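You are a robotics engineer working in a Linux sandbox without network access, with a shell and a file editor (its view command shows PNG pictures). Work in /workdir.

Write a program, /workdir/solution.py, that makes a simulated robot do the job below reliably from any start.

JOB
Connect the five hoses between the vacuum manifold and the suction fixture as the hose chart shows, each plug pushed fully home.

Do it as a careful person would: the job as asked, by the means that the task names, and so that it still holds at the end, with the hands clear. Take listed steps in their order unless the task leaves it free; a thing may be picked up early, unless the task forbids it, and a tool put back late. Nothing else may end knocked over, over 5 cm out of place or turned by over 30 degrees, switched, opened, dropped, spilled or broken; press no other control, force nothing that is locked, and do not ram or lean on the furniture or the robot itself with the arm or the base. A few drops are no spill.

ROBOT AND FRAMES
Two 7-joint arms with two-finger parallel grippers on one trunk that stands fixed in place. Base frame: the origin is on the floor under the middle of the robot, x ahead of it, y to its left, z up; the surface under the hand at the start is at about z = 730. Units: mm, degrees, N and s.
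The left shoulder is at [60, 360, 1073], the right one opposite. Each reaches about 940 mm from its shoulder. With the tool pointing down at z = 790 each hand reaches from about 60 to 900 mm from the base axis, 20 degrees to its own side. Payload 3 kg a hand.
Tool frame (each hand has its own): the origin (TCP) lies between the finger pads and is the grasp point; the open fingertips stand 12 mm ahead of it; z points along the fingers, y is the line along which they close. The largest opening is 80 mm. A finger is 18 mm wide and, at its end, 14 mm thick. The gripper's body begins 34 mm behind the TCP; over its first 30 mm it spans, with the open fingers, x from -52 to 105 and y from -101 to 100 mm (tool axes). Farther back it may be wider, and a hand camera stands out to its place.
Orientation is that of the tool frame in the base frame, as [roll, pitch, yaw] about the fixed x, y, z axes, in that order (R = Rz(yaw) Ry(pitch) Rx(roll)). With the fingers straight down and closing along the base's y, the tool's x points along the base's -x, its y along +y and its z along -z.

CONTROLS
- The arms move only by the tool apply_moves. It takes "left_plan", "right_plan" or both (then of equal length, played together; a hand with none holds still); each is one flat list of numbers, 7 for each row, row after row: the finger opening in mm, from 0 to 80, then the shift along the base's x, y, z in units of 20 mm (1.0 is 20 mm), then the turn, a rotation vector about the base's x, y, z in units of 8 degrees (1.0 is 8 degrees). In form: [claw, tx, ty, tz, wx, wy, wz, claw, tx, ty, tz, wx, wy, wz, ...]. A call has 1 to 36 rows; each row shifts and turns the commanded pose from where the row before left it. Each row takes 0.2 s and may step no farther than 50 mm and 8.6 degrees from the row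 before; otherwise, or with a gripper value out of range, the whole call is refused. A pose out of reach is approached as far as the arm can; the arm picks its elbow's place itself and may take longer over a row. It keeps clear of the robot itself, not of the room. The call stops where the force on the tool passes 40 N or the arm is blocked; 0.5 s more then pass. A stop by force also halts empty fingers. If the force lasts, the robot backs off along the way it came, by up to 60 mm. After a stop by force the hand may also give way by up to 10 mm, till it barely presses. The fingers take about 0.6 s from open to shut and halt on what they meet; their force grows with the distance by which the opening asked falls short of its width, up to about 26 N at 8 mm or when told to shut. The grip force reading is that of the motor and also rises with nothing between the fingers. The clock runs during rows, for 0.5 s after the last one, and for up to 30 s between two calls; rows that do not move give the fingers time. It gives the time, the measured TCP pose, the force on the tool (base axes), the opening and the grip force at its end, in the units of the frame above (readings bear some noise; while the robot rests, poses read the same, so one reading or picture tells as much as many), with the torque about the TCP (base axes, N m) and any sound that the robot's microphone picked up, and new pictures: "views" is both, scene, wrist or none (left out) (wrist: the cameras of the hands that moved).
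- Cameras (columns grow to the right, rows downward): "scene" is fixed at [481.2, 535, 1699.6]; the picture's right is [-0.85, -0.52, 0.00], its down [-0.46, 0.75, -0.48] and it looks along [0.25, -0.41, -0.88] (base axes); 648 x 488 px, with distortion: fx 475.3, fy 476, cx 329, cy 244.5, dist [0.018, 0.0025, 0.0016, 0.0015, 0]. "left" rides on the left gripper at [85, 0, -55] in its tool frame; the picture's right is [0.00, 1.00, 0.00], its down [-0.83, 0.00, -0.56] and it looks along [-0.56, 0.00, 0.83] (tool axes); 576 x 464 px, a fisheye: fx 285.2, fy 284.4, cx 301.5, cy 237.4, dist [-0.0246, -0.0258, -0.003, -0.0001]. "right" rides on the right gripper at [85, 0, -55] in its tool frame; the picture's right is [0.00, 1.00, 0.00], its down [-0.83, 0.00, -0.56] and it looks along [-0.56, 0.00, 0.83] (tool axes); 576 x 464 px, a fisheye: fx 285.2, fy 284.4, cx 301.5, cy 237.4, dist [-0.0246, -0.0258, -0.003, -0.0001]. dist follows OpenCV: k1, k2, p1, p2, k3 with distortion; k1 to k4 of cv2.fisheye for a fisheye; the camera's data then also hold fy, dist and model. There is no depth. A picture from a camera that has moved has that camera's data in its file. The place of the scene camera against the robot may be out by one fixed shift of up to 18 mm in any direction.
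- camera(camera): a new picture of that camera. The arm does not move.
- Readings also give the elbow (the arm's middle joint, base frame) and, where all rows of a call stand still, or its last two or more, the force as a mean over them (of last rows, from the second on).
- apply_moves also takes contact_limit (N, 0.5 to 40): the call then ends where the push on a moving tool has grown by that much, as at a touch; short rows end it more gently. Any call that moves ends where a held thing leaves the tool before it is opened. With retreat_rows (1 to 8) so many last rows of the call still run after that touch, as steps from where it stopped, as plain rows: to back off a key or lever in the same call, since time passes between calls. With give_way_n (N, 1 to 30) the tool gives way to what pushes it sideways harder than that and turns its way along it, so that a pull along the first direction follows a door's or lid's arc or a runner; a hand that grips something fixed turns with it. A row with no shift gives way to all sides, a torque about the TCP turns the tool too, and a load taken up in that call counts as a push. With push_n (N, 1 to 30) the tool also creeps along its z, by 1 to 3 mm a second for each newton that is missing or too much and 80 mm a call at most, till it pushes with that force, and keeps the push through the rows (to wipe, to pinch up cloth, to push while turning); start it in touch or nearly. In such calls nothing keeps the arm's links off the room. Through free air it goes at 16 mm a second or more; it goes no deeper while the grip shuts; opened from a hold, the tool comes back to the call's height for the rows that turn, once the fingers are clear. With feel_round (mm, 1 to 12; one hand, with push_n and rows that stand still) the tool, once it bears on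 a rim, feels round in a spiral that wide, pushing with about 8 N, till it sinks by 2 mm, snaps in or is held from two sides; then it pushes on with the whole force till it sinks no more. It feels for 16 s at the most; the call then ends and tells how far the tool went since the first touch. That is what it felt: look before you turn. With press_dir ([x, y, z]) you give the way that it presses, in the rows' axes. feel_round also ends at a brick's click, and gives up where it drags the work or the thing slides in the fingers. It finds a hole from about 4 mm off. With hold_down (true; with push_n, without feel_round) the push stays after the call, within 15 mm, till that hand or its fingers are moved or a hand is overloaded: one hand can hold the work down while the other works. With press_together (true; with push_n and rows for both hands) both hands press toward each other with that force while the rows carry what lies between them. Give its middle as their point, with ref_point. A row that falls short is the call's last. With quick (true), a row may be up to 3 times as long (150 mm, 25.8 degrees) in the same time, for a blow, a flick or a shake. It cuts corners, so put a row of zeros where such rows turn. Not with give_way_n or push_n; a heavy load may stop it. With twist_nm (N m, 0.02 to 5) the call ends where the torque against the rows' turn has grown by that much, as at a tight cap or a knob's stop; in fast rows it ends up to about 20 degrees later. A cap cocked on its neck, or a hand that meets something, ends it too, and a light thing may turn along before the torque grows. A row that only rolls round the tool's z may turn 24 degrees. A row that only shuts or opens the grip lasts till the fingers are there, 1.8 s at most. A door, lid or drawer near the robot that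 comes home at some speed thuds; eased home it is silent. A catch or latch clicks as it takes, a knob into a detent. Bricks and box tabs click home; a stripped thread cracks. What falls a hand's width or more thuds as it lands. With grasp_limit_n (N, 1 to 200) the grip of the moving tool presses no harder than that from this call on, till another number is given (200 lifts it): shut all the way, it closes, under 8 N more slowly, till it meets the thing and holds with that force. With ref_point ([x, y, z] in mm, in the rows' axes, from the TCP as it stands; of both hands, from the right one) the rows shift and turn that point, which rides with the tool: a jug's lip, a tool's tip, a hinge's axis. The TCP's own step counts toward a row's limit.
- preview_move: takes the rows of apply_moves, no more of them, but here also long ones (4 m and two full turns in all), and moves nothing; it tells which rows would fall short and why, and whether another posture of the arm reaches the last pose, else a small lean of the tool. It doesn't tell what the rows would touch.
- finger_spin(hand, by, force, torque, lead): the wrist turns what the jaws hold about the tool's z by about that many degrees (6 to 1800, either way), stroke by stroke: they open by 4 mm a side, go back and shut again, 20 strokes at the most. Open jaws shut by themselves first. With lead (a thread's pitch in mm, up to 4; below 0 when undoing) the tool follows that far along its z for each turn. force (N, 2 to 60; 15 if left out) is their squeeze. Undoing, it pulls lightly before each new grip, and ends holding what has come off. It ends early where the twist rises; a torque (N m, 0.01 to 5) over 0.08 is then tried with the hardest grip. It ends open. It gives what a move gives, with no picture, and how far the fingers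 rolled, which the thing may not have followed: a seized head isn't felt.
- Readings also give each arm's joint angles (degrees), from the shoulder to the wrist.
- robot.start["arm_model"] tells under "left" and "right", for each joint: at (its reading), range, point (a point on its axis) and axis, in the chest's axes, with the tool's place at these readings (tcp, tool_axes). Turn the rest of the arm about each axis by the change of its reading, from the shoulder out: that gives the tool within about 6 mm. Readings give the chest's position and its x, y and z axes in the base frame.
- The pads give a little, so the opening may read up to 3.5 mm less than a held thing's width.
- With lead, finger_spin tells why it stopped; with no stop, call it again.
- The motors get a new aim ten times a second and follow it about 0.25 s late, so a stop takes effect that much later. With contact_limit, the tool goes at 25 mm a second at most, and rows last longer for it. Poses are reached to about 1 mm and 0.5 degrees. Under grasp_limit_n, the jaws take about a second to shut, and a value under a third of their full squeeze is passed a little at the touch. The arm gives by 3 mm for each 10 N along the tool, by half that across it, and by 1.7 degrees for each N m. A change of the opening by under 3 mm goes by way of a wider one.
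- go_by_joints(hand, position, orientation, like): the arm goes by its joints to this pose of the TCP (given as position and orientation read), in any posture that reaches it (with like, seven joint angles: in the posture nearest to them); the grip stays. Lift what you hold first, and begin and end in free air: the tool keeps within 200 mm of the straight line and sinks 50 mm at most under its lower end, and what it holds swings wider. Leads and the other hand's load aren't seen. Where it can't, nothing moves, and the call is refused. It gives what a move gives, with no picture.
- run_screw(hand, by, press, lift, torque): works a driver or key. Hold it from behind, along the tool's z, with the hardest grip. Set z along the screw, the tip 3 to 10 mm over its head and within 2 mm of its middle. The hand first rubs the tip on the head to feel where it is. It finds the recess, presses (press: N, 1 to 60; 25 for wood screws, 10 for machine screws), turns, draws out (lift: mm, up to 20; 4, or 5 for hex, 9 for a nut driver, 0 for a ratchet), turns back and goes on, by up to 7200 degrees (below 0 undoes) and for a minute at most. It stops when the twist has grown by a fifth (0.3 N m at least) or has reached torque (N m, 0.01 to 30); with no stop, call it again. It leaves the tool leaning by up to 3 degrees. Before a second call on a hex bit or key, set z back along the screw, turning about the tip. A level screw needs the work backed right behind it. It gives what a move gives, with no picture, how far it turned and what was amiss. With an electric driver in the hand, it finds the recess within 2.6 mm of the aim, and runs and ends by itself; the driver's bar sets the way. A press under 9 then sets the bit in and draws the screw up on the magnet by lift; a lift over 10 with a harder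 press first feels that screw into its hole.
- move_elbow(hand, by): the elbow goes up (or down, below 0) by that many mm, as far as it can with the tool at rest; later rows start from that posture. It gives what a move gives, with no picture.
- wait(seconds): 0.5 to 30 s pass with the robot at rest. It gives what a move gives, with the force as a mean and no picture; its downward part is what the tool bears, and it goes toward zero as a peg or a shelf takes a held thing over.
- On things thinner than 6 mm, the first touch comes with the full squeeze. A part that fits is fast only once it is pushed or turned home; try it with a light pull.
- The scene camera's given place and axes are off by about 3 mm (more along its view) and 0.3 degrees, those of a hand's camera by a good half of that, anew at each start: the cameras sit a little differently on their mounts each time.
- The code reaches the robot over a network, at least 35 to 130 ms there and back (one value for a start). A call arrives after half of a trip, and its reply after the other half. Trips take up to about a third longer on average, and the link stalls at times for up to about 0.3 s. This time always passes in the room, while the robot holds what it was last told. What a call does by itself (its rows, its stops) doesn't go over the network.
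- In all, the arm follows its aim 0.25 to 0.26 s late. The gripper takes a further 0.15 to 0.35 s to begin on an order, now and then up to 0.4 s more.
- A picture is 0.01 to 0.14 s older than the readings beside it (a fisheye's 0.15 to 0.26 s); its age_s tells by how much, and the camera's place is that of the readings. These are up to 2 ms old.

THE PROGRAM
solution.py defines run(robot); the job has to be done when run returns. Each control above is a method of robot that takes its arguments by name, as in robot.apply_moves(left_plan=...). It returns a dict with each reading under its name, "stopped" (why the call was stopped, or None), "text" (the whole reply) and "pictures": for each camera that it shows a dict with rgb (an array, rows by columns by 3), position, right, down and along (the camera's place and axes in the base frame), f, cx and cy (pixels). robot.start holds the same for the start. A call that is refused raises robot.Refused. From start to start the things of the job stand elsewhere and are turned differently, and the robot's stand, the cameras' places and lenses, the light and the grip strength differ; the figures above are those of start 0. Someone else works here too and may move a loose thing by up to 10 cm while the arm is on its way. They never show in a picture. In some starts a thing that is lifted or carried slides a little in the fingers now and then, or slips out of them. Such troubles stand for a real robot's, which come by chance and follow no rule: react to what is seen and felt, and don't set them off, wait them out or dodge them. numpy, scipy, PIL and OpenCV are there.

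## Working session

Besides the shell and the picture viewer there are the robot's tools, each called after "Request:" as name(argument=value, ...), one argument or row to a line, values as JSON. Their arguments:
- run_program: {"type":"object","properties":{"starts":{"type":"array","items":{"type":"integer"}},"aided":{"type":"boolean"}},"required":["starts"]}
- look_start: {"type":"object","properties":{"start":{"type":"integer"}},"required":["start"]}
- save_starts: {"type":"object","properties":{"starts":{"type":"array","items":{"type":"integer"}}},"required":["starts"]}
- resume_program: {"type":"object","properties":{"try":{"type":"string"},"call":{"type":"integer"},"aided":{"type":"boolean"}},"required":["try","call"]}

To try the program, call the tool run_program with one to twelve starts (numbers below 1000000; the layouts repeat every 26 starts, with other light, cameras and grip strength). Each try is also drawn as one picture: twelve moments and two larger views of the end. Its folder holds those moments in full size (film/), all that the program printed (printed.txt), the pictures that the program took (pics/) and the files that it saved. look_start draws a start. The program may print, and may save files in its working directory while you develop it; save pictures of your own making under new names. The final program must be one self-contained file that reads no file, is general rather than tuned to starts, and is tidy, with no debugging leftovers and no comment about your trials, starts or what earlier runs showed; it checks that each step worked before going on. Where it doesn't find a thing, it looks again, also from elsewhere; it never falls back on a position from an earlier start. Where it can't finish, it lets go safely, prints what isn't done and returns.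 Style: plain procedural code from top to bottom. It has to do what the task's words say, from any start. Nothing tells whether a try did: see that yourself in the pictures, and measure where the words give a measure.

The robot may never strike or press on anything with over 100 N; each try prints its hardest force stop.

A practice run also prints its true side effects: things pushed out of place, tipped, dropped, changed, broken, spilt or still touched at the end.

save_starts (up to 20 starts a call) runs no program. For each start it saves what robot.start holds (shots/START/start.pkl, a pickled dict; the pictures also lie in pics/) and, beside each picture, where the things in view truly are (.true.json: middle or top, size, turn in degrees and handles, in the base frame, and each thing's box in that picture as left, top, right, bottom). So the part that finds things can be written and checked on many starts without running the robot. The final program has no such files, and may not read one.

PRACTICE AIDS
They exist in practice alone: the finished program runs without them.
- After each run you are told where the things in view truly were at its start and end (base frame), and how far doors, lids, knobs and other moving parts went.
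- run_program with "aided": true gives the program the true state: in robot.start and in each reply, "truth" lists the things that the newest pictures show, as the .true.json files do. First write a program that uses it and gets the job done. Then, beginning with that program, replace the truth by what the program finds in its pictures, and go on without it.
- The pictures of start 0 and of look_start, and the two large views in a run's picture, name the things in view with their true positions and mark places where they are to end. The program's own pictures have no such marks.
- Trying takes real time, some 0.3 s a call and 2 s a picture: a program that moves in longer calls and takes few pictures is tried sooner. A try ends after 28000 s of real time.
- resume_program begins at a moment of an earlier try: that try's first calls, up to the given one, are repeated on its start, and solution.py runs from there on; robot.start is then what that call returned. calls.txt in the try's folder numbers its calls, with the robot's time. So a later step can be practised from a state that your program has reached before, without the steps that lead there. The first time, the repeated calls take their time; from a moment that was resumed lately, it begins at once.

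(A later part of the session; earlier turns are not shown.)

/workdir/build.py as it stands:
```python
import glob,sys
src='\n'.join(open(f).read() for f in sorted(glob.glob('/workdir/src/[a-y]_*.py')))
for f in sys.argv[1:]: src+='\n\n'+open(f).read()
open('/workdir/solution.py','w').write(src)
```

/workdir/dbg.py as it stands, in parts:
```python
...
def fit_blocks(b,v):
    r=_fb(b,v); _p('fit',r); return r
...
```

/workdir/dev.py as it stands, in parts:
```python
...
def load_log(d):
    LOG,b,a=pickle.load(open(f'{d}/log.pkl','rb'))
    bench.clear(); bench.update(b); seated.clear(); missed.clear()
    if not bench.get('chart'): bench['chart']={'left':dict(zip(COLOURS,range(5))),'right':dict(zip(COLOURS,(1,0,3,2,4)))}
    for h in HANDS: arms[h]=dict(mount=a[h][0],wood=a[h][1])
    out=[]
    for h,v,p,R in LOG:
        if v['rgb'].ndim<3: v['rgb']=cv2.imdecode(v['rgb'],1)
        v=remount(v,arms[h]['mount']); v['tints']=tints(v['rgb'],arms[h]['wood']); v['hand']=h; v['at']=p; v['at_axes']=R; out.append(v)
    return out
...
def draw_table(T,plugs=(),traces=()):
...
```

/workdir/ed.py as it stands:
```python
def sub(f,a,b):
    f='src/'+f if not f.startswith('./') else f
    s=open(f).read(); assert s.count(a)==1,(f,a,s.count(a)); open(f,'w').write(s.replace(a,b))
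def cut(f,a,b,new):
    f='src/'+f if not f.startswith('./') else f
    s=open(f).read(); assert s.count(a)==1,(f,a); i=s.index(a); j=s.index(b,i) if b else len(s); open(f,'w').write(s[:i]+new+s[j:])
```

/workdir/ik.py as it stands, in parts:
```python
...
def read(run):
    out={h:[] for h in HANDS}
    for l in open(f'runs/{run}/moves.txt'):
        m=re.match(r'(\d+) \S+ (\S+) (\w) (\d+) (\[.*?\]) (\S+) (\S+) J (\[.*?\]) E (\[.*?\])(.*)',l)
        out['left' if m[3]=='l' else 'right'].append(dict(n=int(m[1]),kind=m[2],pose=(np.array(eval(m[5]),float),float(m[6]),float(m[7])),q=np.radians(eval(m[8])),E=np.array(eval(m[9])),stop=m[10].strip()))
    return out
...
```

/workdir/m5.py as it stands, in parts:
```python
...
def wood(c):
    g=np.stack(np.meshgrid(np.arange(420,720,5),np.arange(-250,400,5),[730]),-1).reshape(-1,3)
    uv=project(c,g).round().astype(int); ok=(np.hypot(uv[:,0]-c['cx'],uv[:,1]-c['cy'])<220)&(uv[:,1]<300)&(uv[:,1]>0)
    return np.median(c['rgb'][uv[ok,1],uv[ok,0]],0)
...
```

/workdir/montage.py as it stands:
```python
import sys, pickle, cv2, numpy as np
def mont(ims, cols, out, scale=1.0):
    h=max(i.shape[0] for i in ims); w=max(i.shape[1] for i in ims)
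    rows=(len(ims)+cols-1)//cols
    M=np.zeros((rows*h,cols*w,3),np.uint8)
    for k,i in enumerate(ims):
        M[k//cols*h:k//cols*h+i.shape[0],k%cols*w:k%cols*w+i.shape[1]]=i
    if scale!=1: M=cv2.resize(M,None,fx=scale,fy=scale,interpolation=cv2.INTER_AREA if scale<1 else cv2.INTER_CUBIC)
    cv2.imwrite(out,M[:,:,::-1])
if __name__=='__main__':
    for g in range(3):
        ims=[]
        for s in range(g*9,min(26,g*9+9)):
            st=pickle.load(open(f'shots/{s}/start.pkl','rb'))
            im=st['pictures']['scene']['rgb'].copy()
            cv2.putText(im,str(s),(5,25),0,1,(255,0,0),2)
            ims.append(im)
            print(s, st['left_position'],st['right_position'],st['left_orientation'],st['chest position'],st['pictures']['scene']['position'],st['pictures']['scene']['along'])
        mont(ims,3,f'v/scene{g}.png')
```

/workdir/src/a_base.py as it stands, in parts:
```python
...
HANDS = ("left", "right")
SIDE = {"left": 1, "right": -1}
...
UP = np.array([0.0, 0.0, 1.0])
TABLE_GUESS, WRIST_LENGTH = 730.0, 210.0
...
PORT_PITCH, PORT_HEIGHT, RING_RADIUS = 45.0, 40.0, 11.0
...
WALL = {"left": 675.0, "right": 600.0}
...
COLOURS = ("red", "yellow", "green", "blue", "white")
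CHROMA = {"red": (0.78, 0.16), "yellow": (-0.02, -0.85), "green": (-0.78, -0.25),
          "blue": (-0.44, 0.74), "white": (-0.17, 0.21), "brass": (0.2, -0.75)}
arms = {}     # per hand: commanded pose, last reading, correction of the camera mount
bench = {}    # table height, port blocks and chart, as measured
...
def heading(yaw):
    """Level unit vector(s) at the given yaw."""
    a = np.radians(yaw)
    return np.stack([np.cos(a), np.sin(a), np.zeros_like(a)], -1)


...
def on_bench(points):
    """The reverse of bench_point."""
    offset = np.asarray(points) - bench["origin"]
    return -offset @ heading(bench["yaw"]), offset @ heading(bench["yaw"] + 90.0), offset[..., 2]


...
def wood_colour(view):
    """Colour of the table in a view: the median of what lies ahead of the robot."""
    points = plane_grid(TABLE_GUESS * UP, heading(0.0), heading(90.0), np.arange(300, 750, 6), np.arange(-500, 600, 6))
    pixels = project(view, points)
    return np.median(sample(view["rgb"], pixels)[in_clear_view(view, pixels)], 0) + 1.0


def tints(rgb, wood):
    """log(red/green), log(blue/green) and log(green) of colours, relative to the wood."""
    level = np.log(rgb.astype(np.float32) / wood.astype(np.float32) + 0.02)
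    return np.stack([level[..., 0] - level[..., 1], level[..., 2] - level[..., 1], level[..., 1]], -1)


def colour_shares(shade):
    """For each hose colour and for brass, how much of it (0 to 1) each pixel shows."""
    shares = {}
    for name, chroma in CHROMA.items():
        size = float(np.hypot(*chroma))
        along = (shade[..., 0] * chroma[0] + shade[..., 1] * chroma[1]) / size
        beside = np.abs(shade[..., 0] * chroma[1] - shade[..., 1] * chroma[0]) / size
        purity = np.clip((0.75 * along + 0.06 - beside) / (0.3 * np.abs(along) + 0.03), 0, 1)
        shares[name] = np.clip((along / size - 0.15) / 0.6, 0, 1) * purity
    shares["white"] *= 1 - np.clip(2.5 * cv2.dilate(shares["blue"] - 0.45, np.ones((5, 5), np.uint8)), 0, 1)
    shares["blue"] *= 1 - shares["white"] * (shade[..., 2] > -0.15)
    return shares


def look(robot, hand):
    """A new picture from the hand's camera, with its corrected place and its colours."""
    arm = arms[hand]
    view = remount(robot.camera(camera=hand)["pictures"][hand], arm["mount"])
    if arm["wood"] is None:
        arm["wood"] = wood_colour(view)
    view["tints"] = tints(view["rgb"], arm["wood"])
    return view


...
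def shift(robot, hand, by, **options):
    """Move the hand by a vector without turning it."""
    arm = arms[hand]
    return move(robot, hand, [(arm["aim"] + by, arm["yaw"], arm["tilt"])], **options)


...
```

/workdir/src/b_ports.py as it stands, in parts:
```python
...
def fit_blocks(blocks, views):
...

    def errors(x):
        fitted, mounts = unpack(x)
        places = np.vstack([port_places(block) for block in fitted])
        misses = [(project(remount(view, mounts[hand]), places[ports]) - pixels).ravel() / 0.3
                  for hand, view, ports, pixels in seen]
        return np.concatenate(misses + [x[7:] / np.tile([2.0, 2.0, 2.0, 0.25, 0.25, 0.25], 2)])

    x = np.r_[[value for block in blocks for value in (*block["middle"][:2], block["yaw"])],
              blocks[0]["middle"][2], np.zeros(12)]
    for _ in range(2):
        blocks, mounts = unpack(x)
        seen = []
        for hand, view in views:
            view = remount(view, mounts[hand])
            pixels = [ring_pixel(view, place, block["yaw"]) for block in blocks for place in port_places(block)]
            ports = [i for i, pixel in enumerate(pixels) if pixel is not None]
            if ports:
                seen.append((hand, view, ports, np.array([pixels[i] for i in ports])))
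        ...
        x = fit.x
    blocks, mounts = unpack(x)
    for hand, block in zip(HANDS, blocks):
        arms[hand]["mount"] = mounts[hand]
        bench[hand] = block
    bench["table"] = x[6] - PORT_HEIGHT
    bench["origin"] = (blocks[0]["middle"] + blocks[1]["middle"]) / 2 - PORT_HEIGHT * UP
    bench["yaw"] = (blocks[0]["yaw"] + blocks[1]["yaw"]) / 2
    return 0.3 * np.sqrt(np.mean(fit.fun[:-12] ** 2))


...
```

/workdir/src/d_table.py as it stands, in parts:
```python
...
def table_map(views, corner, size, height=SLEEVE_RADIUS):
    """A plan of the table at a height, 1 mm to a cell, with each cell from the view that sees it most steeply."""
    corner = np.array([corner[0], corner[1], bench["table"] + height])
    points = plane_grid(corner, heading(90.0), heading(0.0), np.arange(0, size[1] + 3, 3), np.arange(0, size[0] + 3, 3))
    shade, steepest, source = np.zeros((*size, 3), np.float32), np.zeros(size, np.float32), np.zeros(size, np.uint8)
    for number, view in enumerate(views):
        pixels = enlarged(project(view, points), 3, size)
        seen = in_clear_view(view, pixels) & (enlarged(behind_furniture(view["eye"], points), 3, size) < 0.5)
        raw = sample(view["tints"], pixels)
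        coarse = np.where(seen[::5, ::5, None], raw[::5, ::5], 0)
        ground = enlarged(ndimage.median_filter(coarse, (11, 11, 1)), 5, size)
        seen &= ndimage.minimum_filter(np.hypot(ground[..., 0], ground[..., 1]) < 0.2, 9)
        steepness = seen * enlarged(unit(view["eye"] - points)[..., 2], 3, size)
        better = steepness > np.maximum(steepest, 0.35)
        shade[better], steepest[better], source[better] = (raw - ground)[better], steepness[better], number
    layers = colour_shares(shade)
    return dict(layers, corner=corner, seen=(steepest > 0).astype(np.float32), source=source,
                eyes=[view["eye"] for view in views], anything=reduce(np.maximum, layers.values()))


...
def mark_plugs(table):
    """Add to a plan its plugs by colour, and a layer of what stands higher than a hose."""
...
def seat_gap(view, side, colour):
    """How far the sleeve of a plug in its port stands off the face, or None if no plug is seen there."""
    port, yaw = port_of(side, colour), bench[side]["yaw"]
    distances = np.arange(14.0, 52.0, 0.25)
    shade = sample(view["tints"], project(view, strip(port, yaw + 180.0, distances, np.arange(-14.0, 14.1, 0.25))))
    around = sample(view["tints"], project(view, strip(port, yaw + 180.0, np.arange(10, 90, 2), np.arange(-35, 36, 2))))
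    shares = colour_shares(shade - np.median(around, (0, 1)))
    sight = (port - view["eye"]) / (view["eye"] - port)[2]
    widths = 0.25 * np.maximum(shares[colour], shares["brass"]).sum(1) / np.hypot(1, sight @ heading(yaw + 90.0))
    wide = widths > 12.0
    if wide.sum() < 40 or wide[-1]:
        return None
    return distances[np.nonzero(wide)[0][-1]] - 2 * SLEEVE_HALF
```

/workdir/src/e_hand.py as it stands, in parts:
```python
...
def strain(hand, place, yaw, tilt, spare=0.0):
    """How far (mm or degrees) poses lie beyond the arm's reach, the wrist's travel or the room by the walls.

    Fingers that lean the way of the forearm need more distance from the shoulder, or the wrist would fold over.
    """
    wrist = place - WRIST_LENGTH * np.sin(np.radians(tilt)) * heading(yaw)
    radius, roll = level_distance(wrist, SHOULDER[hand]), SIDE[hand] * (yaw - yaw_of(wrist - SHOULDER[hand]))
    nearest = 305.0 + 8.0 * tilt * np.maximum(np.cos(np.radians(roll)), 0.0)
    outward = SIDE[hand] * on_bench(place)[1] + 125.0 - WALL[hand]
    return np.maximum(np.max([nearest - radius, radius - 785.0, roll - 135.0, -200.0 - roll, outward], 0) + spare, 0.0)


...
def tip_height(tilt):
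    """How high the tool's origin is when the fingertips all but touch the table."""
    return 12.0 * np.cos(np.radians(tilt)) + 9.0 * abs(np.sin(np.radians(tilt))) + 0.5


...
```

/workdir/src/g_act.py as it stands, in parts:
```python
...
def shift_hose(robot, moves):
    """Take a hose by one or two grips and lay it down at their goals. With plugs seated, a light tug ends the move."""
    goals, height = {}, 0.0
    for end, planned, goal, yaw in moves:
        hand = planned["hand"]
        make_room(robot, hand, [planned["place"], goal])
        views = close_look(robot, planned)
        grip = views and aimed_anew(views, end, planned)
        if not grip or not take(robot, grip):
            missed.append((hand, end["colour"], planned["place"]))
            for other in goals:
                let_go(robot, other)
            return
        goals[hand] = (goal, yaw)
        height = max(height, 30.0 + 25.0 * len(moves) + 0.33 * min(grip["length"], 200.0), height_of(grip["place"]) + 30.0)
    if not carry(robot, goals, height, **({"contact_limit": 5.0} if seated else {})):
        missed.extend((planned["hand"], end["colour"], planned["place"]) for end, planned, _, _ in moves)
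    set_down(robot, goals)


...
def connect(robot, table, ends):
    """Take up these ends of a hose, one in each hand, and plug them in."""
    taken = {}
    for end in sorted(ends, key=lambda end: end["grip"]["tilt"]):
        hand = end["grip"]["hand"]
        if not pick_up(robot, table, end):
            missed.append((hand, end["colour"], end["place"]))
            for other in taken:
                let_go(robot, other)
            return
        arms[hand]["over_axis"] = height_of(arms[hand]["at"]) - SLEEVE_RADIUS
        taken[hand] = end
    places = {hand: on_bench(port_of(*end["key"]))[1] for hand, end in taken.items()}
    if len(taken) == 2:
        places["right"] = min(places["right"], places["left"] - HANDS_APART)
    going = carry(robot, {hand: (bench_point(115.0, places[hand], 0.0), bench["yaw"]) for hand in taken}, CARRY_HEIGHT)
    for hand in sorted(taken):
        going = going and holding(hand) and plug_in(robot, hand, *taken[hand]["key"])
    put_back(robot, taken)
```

```bash
cd /workdir && python3 - <<'E'
from ed import *
sub('b_ports.py',"return np.concatenate(misses + [x[7:] / np.tile([2.0, 2.0, 2.0, 0.25, 0.25, 0.25], 2)])",
 "return np.concatenate(misses + [(x[6:] - expected) / doubts])")
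sub('b_ports.py',"""    x = np.r_[[value for block in blocks for value in (*block["middle"][:2], block["yaw"])],
              blocks[0]["middle"][2], np.zeros(12)]
""","""    expected, doubts = np.r_[TABLE_GUESS + PORT_HEIGHT, np.zeros(12)], np.r_[0.4, np.tile([2.0, 2.0, 2.0, 0.25, 0.25, 0.25], 2)]
    x = np.r_[[value for block in blocks for value in (*block["middle"][:2], block["yaw"])], expected]
""")
sub('b_ports.py',"fit.fun[:-12]","fit.fun[:-len(expected)]")
sub('e_hand.py',"9.0 * abs(np.sin(np.radians(tilt))) + 0.5","9.0 * abs(np.sin(np.radians(tilt))) + 0.9")
sub('e_hand.py',"""    outward = SIDE[hand] * on_bench(place)[1] + 125.0 - WALL[hand]
    return np.maximum(np.max([nearest - radius, radius - 785.0, roll - 135.0, -200.0 - roll, outward], 0) + spare, 0.0)""",
"""    outward = SIDE[hand] * on_bench(place)[1]
    beyond = [nearest - radius, radius - 785.0, roll - 135.0, -200.0 - roll, outward + 125.0 - WALL[hand], -outward - 300.0]
    return np.maximum(np.max(beyond, 0) + spare, 0.0)""")
sub('g_act.py',"""        goals[hand] = (goal, yaw)
""","""        shift(robot, hand, 3.0 * UP)
        goals[hand] = (goal, yaw)
""")
sub('g_act.py',"""        taken[hand] = end
""","""        shift(robot, hand, 3.0 * UP)
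        taken[hand] = end
""")
sub('d_table.py',"ndimage.median_filter(coarse, (11, 11, 1))","ndimage.median_filter(coarse, (11, 11, 1), mode=\"nearest\")")
sub('d_table.py',"""    sight = (port - view["eye"]) / (view["eye"] - port)[2]
    widths = 0.25 * np.maximum(shares[colour], shares["brass"]).sum(1) / np.hypot(1, sight @ heading(yaw + 90.0))
""","""    sleeve = np.minimum(shares[colour] / max(np.percentile(shares[colour], 90), 0.3), 1.0)
    sight = (port - view["eye"]) / (view["eye"] - port)[2]
    widths = 0.25 * np.maximum(sleeve, shares["brass"]).sum(1) / np.hypot(1, sight @ heading(yaw + 90.0))
""")
sub('a_base.py','''    """log(red/green), log(blue/green) and log(green) of colours, relative to the wood."""
    level = np.log(rgb.astype(np.float32) / wood.astype(np.float32) + 0.02)
    return np.stack([level[..., 0] - level[..., 1], level[..., 2] - level[..., 1], level[..., 1]], -1)''',
'''    """log(red/green), log(blue/green) and log(green) of colours, relative to the wood. What is overexposed counts as white."""
    level = np.log(rgb.astype(np.float32) / wood.astype(np.float32) + 0.02)
    glare = np.clip((rgb.min(-1, keepdims=True).astype(np.float32) - 232.0) / 20.0, 0, 1)
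    chroma = (1 - glare) * (level[..., ::2] - level[..., 1:2]) + glare * 1.2 * np.float32(CHROMA["white"])
    return np.dstack([chroma, level[..., 1]])''')
E
cat > t11.py <<'E'
exec(open('dev.py').read())
import re
for run,gain in [('022_start8',1.0),('022_start8',1.1),('022_start8',1.2),('022_start8',0.45),('022_start1',1.0),('022_start10',1.0),('022_start11',1.0)]:
    d='runs/'+run; V=load_log(d); t=open(d+'/trace.txt').read()
    LOGW={h:None for h in HANDS}
    for v in V:
        v['rgb']=np.clip(v['rgb']*gain,0,255).astype(np.uint8)
        if LOGW[v['hand']] is None: LOGW[v['hand']]=wood_colour(v)
        v['tints']=tints(v['rgb'],LOGW[v['hand']])
    diffs=[];ch=[]
    for m in re.finditer(r'gaps view (\d+) (.*)',t):
        n=int(m[1]); old={a:float(b) for a,b in re.findall(r'(\w\w):(-?[\d.]+)',m[2])}
        new={s[0]+c[0]:seat_gap(V[n+(s=='right')],s,c) for s in HANDS for c in COLOURS}; new={k:g for k,g in new.items() if g is not None}
        if set(new)!=set(old): ch.append((n,set(new)^set(old)))
        diffs+=[new[k]-old[k] for k in new if k in old]
    out=[]
    for m in list(re.finditer(r'SURVEY (\d+) view (\d+)',t))[::2][:7]:
        n=int(m[2]); T=mark_plugs(table_map(V[n:n+2],bench["origin"][:2]-[530.0,600.0],(730,1300)))
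        out.append(''.join(str(len(T['plugs'][c])) for c in COLOURS)+str([round(float(p['likeness']),2) for p in T['plugs']['white']])+'%d'%((T['white'][:40]>0.5).sum()+(T['white'][:500,:40]>0.5).sum()))
    print(run,gain,'gapdiff',min(diffs),max(diffs),ch,*out)
E
python3 t11.py
```

```text
022_start8 1.0 gapdiff 0.0 1.0 [(77, {'lw'})] 22222[0.98, 0.97]233 22222[0.98, 0.97]209 22222[0.98, 0.97]224 22202[0.98, 0.97]199 22203[0.98, 0.97, 0.69]216 20200[]210 00200[]215
022_start8 1.1 gapdiff 0.0 1.0 [(77, {'lw'})] 22222[0.98, 0.96]232 22222[0.98, 0.86]216 22222[0.98, 0.97]232 22202[0.98, 0.97]203 22203[0.97, 0.92, 0.8]217 20200[]217 00200[]218
022_start8 1.2 gapdiff -0.25 1.25 [] 22224[0.98, 0.77, 0.77, 0.71]229 22124[0.98, 0.78, 0.74, 0.71]212 22222[0.98, 0.76]228 22203[0.98, 0.92, 0.67]205 23104[0.98, 0.78, 0.73, 0.66]214 20201[0.69]214 00102[0.68, 0.67]222
022_start8 0.45 gapdiff 0.0 1.0 [(77, {'lw'})] 22222[0.98, 0.81]240 22222[0.98, 0.7]219 22222[0.98, 0.8]212 22202[0.98, 0.84]205 22202[0.98, 0.78]208 20200[]208 00200[]219
022_start1 1.0 gapdiff 0.0 0.0 [] 22222[0.96, 0.95]216 22221[0.96]204 22222[0.95, 0.92]241 22222[0.97, 0.95]233 02220[]231 00020[]197
022_start10 1.0 gapdiff 0.0 0.0 [] 22222[0.97, 0.96]203 22222[0.97, 0.96]244 22222[0.98, 0.97]212 22202[0.96, 0.92]212 22202[0.96, 0.93]229 20202[0.96, 0.94]212 20200[]217
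022_start11 1.0 gapdiff 0.0 0.0 [] 22222[0.97, 0.97]237 23222[0.97, 0.96]222 23222[0.97, 0.95]201 24222[0.97, 0.94]233 22203[0.97, 0.96, 0.67]224 22202[0.98, 0.98]228 22000[]240
```

```bash
cd /workdir && cat > t9.py <<'E'
exec(open('dev.py').read())
ims=[]
for d,a,b in (('022_start8',79,83),('022_start8',79,81),('022_start10',41,43),('022_start1',33,35)):
    V=load_log('runs/'+d)
    T=mark_plugs(table_map(V[a:b],bench["origin"][:2]-[530.0,600.0],(730,1300)))
    ims.append(cv2.resize(draw_table(T),(780,438),interpolation=cv2.INTER_AREA))
mont(ims,2,'v/a.png')
E
python3 t9.py
```

```text
(no output)
```

View /workdir/v/a.png

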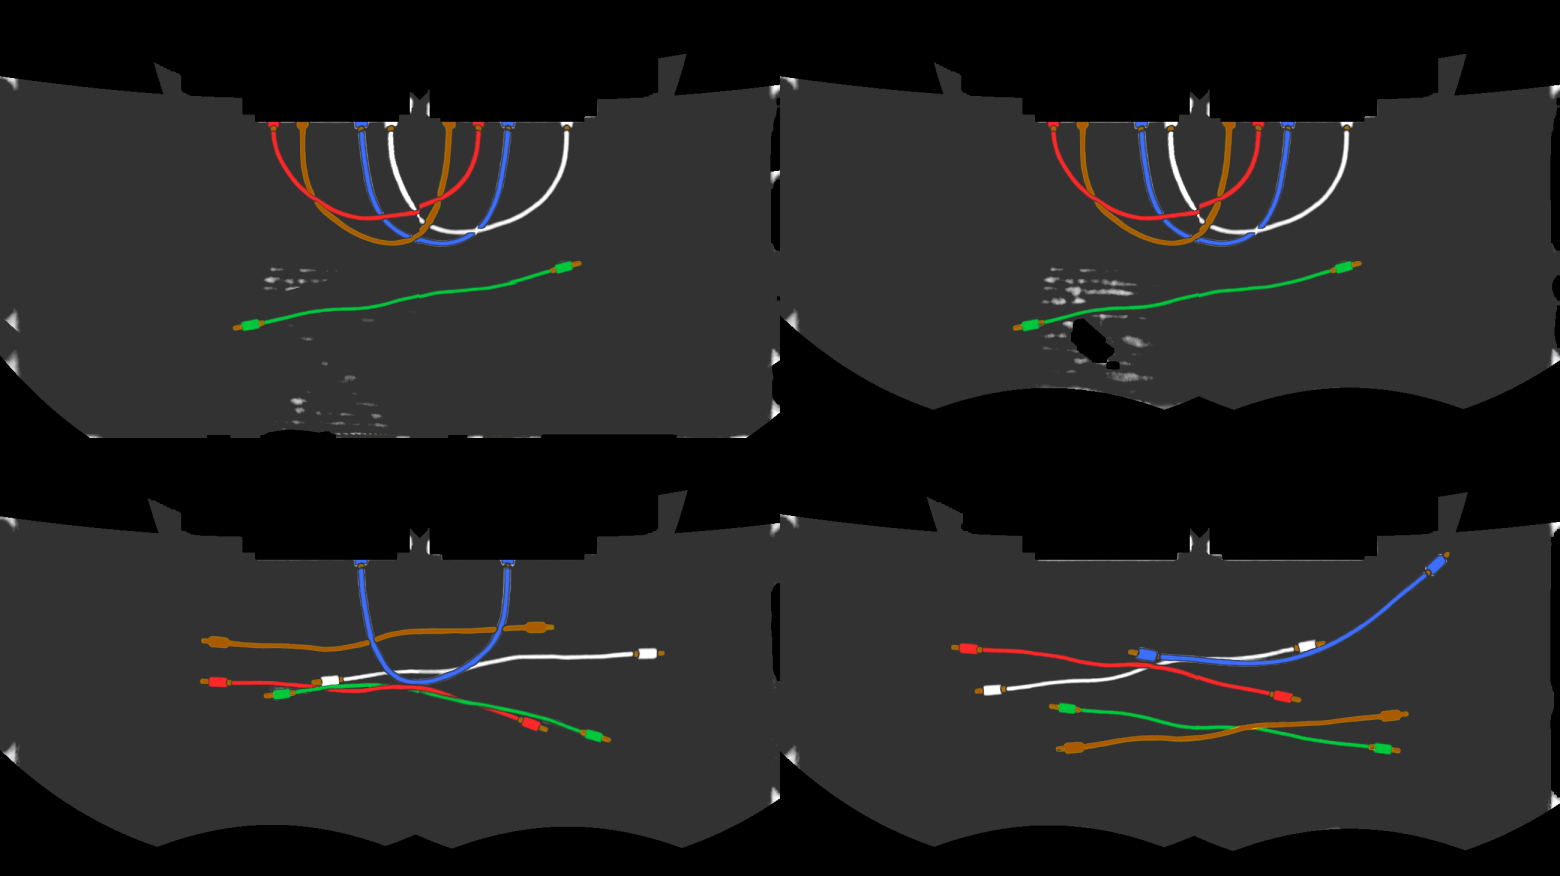

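```bash
cd /workdir && python3 - <<'E'
from ed import *
sub('a_base.py','''    """log(red/green), log(blue/green) and log(green) of colours, relative to the wood. What is overexposed counts as white."""
    level = np.log(rgb.astype(np.float32) / wood.astype(np.float32) + 0.02)
    glare = np.clip((rgb.min(-1, keepdims=True).astype(np.float32) - 232.0) / 20.0, 0, 1)
    chroma = (1 - glare) * (level[..., ::2] - level[..., 1:2]) + glare * 1.2 * np.float32(CHROMA["white"])
    return np.dstack([chroma, level[..., 1]])''','''    """log(red/green), log(blue/green) and log(green) of colours, relative to the wood."""
    level = np.log(rgb.astype(np.float32) / wood.astype(np.float32) + 0.02)
    return np.stack([level[..., 0] - level[..., 1], level[..., 2] - level[..., 1], level[..., 1]], -1)''')
sub('a_base.py','''    shares["blue"] *= 1 -''','''    shares["white"] *= np.clip(5.0 * shade[..., 2] + 2.8, 0, 1)
    shares["blue"] *= 1 -''')
E
python3 t11.py; python3 t9.py
```

```text
022_start8 1.0 gapdiff 0.0 1.0 [(77, {'lw'})] 22222[0.98, 0.8]50 22222[0.98, 0.7]32 22222[0.98, 0.8]11 22202[0.98, 0.84]7 22202[0.98, 0.78]39 20200[]43 00200[]33
022_start8 1.1 gapdiff 0.0 1.0 [(77, {'lw'})] 22221[0.98]49 22221[0.98]31 22221[0.98]14 22202[0.98, 0.74]12 22201[0.97]39 20200[]43 00200[]42
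022_start8 1.2 gapdiff -0.25 1.0 [(91, {'lw'})] 22221[0.97]44 22221[0.97]34 22221[0.98]16 22201[0.97]10 22201[0.98]34 20200[]45 00200[]42
022_start8 0.45 gapdiff 0.0 1.0 [(77, {'lw'})] 22222[0.98, 0.81]48 22222[0.98, 0.7]34 22222[0.98, 0.8]6 22202[0.98, 0.84]8 22202[0.98, 0.78]29 20200[]29 00200[]35
022_start1 1.0 gapdiff 0.0 0.0 [] 22222[0.96, 0.95]12 22221[0.96]12 22222[0.95, 0.91]34 22222[0.97, 0.95]29 02220[]39 00020[]12
022_start10 1.0 gapdiff 0.0 0.0 [] 22222[0.97, 0.96]9 22222[0.97, 0.96]26 22222[0.98, 0.97]13 22202[0.96, 0.92]22 22202[0.96, 0.93]46 20202[0.96, 0.94]8 20200[]52
022_start11 1.0 gapdiff 0.0 0.0 [] 22222[0.97, 0.97]11 23222[0.97, 0.96]38 23222[0.97, 0.95]14 24222[0.97, 0.94]46 22202[0.97, 0.96]30 22202[0.98, 0.98]24 22000[]42
```

View /workdir/v/a.png

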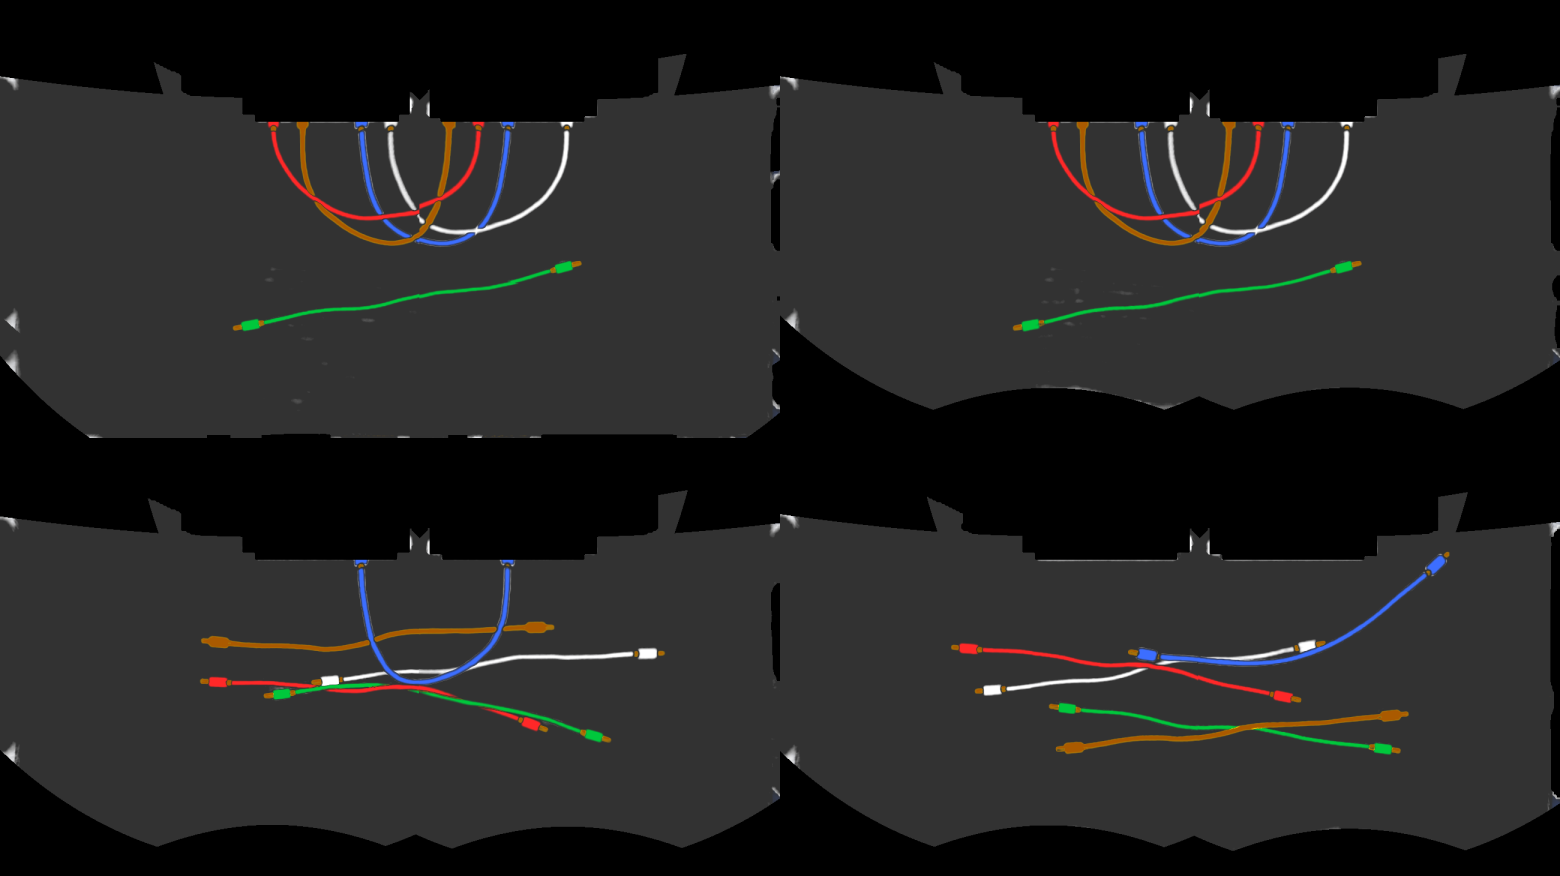

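```bash
cd /workdir && python3 - <<'E'
from ed import *
sub('a_base.py','''    view["tints"] = tints(view["rgb"], arm["wood"])
    return view''','''    return dict(view, wood=arm["wood"], tints=tints(view["rgb"], arm["wood"]))''')
sub('d_table.py','''        shade[better], steepest[better], source[better] = (raw - ground)[better], steepness[better], number
''','''        contrast = np.interp(view["wood"][1] * np.exp(ground[better, 2:]), [220.0, 255.0], [1.0, 1.45])    # overexposure pales the colours
        shade[better], steepest[better], source[better] = (raw - ground)[better] * contrast, steepness[better], number
''')
sub('./dev.py',"v['hand']=h;","v['hand']=h; v['wood']=arms[h]['wood'];")
sub('./t11.py',"v['tints']=tints(v['rgb'],LOGW[v['hand']])","v['tints']=tints(v['rgb'],LOGW[v['hand']]); v['wood']=LOGW[v['hand']]")
E
python3 t11.py | head -4; python3 t9.py
```

```text
022_start8 1.0 gapdiff 0.0 1.0 [(77, {'lw'})] 22222[0.98, 0.92]50 22222[0.98, 0.88]32 22222[0.98, 0.91]11 22202[0.98, 0.89]7 22202[0.98, 0.93]39 20200[]43 00200[]33
022_start8 1.1 gapdiff 0.0 1.0 [(77, {'lw'})] 22222[0.98, 0.8]49 22221[0.98]31 22222[0.98, 0.82]14 22202[0.98, 0.91]12 23202[0.97, 0.7]39 20200[]43 00200[]42
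022_start8 1.2 gapdiff -0.25 1.0 [(91, {'lw'})] 23221[0.97]44 22221[0.97]34 22221[0.98]16 22201[0.97]10 23201[0.98]34 21200[]45 01200[]42
022_start8 0.45 gapdiff 0.0 1.0 [(77, {'lw'})] 22222[0.98, 0.81]48 22222[0.98, 0.7]34 22222[0.98, 0.8]6 22202[0.98, 0.84]8 22202[0.98, 0.78]29 20200[]29 00200[]35
```

View /workdir/v/a.png

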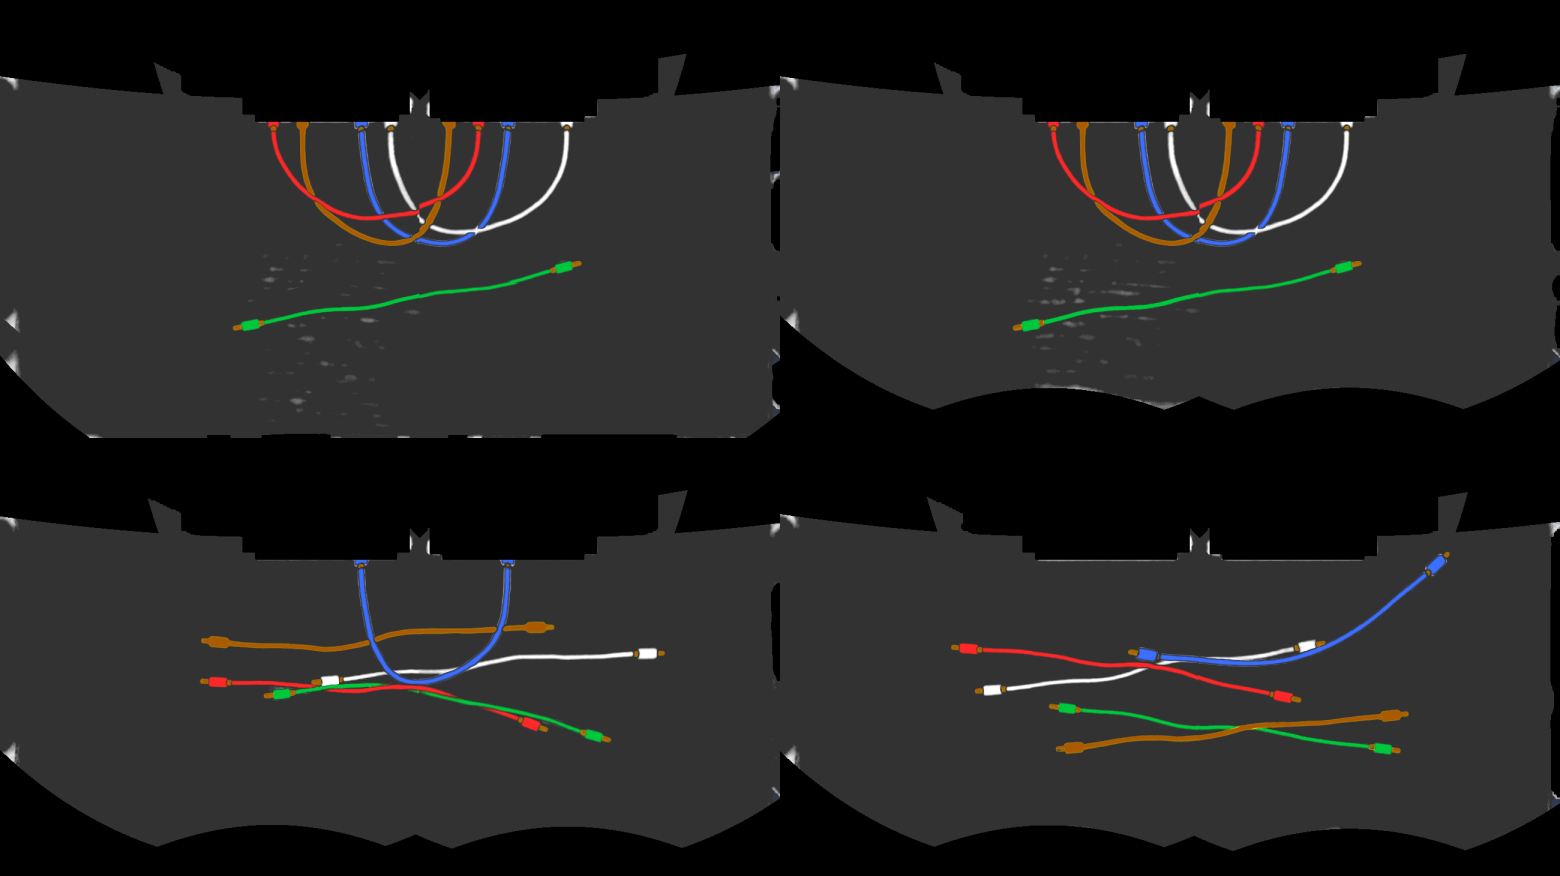

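```bash
cd /workdir && cat > t12.py <<'E'
exec(open('dev.py').read())
import re
for s in (1,11,9,8):
    d=f'runs/022_start{s}'; V=load_log(d); old=(bench['table'],bench['origin'].copy(),[arms[h]['mount'].round(1) for h in HANDS])
    blocks=[dict(bench[h]) for h in HANDS]
    e=fit_blocks(blocks,[(v['hand'],v) for v in V[2:10]])
    print(s,re.search('fit (.*)',open(d+'/trace.txt').read())[1][:5],round(e,3),round(old[0],2),round(bench['table'],2),old[1].round(1),bench['origin'].round(1))
E
python3 t12.py; python3 build.py dbg.py
```

```text
1 0.140 0.153 728.78 729.54 [805.8  15.5 728.8] [805.7  15.5 729.5]
11 0.112 0.125 728.9 729.58 [706.   15.8 728.9] [706.   15.8 729.6]
9 0.121 0.129 730.68 730.25 [755.5  65.2 730.7] [755.5  65.2 730.2]
8 0.084 0.088 730.43 730.16 [755.7  64.9 730.4] [755.8  64.9 730.2]
```

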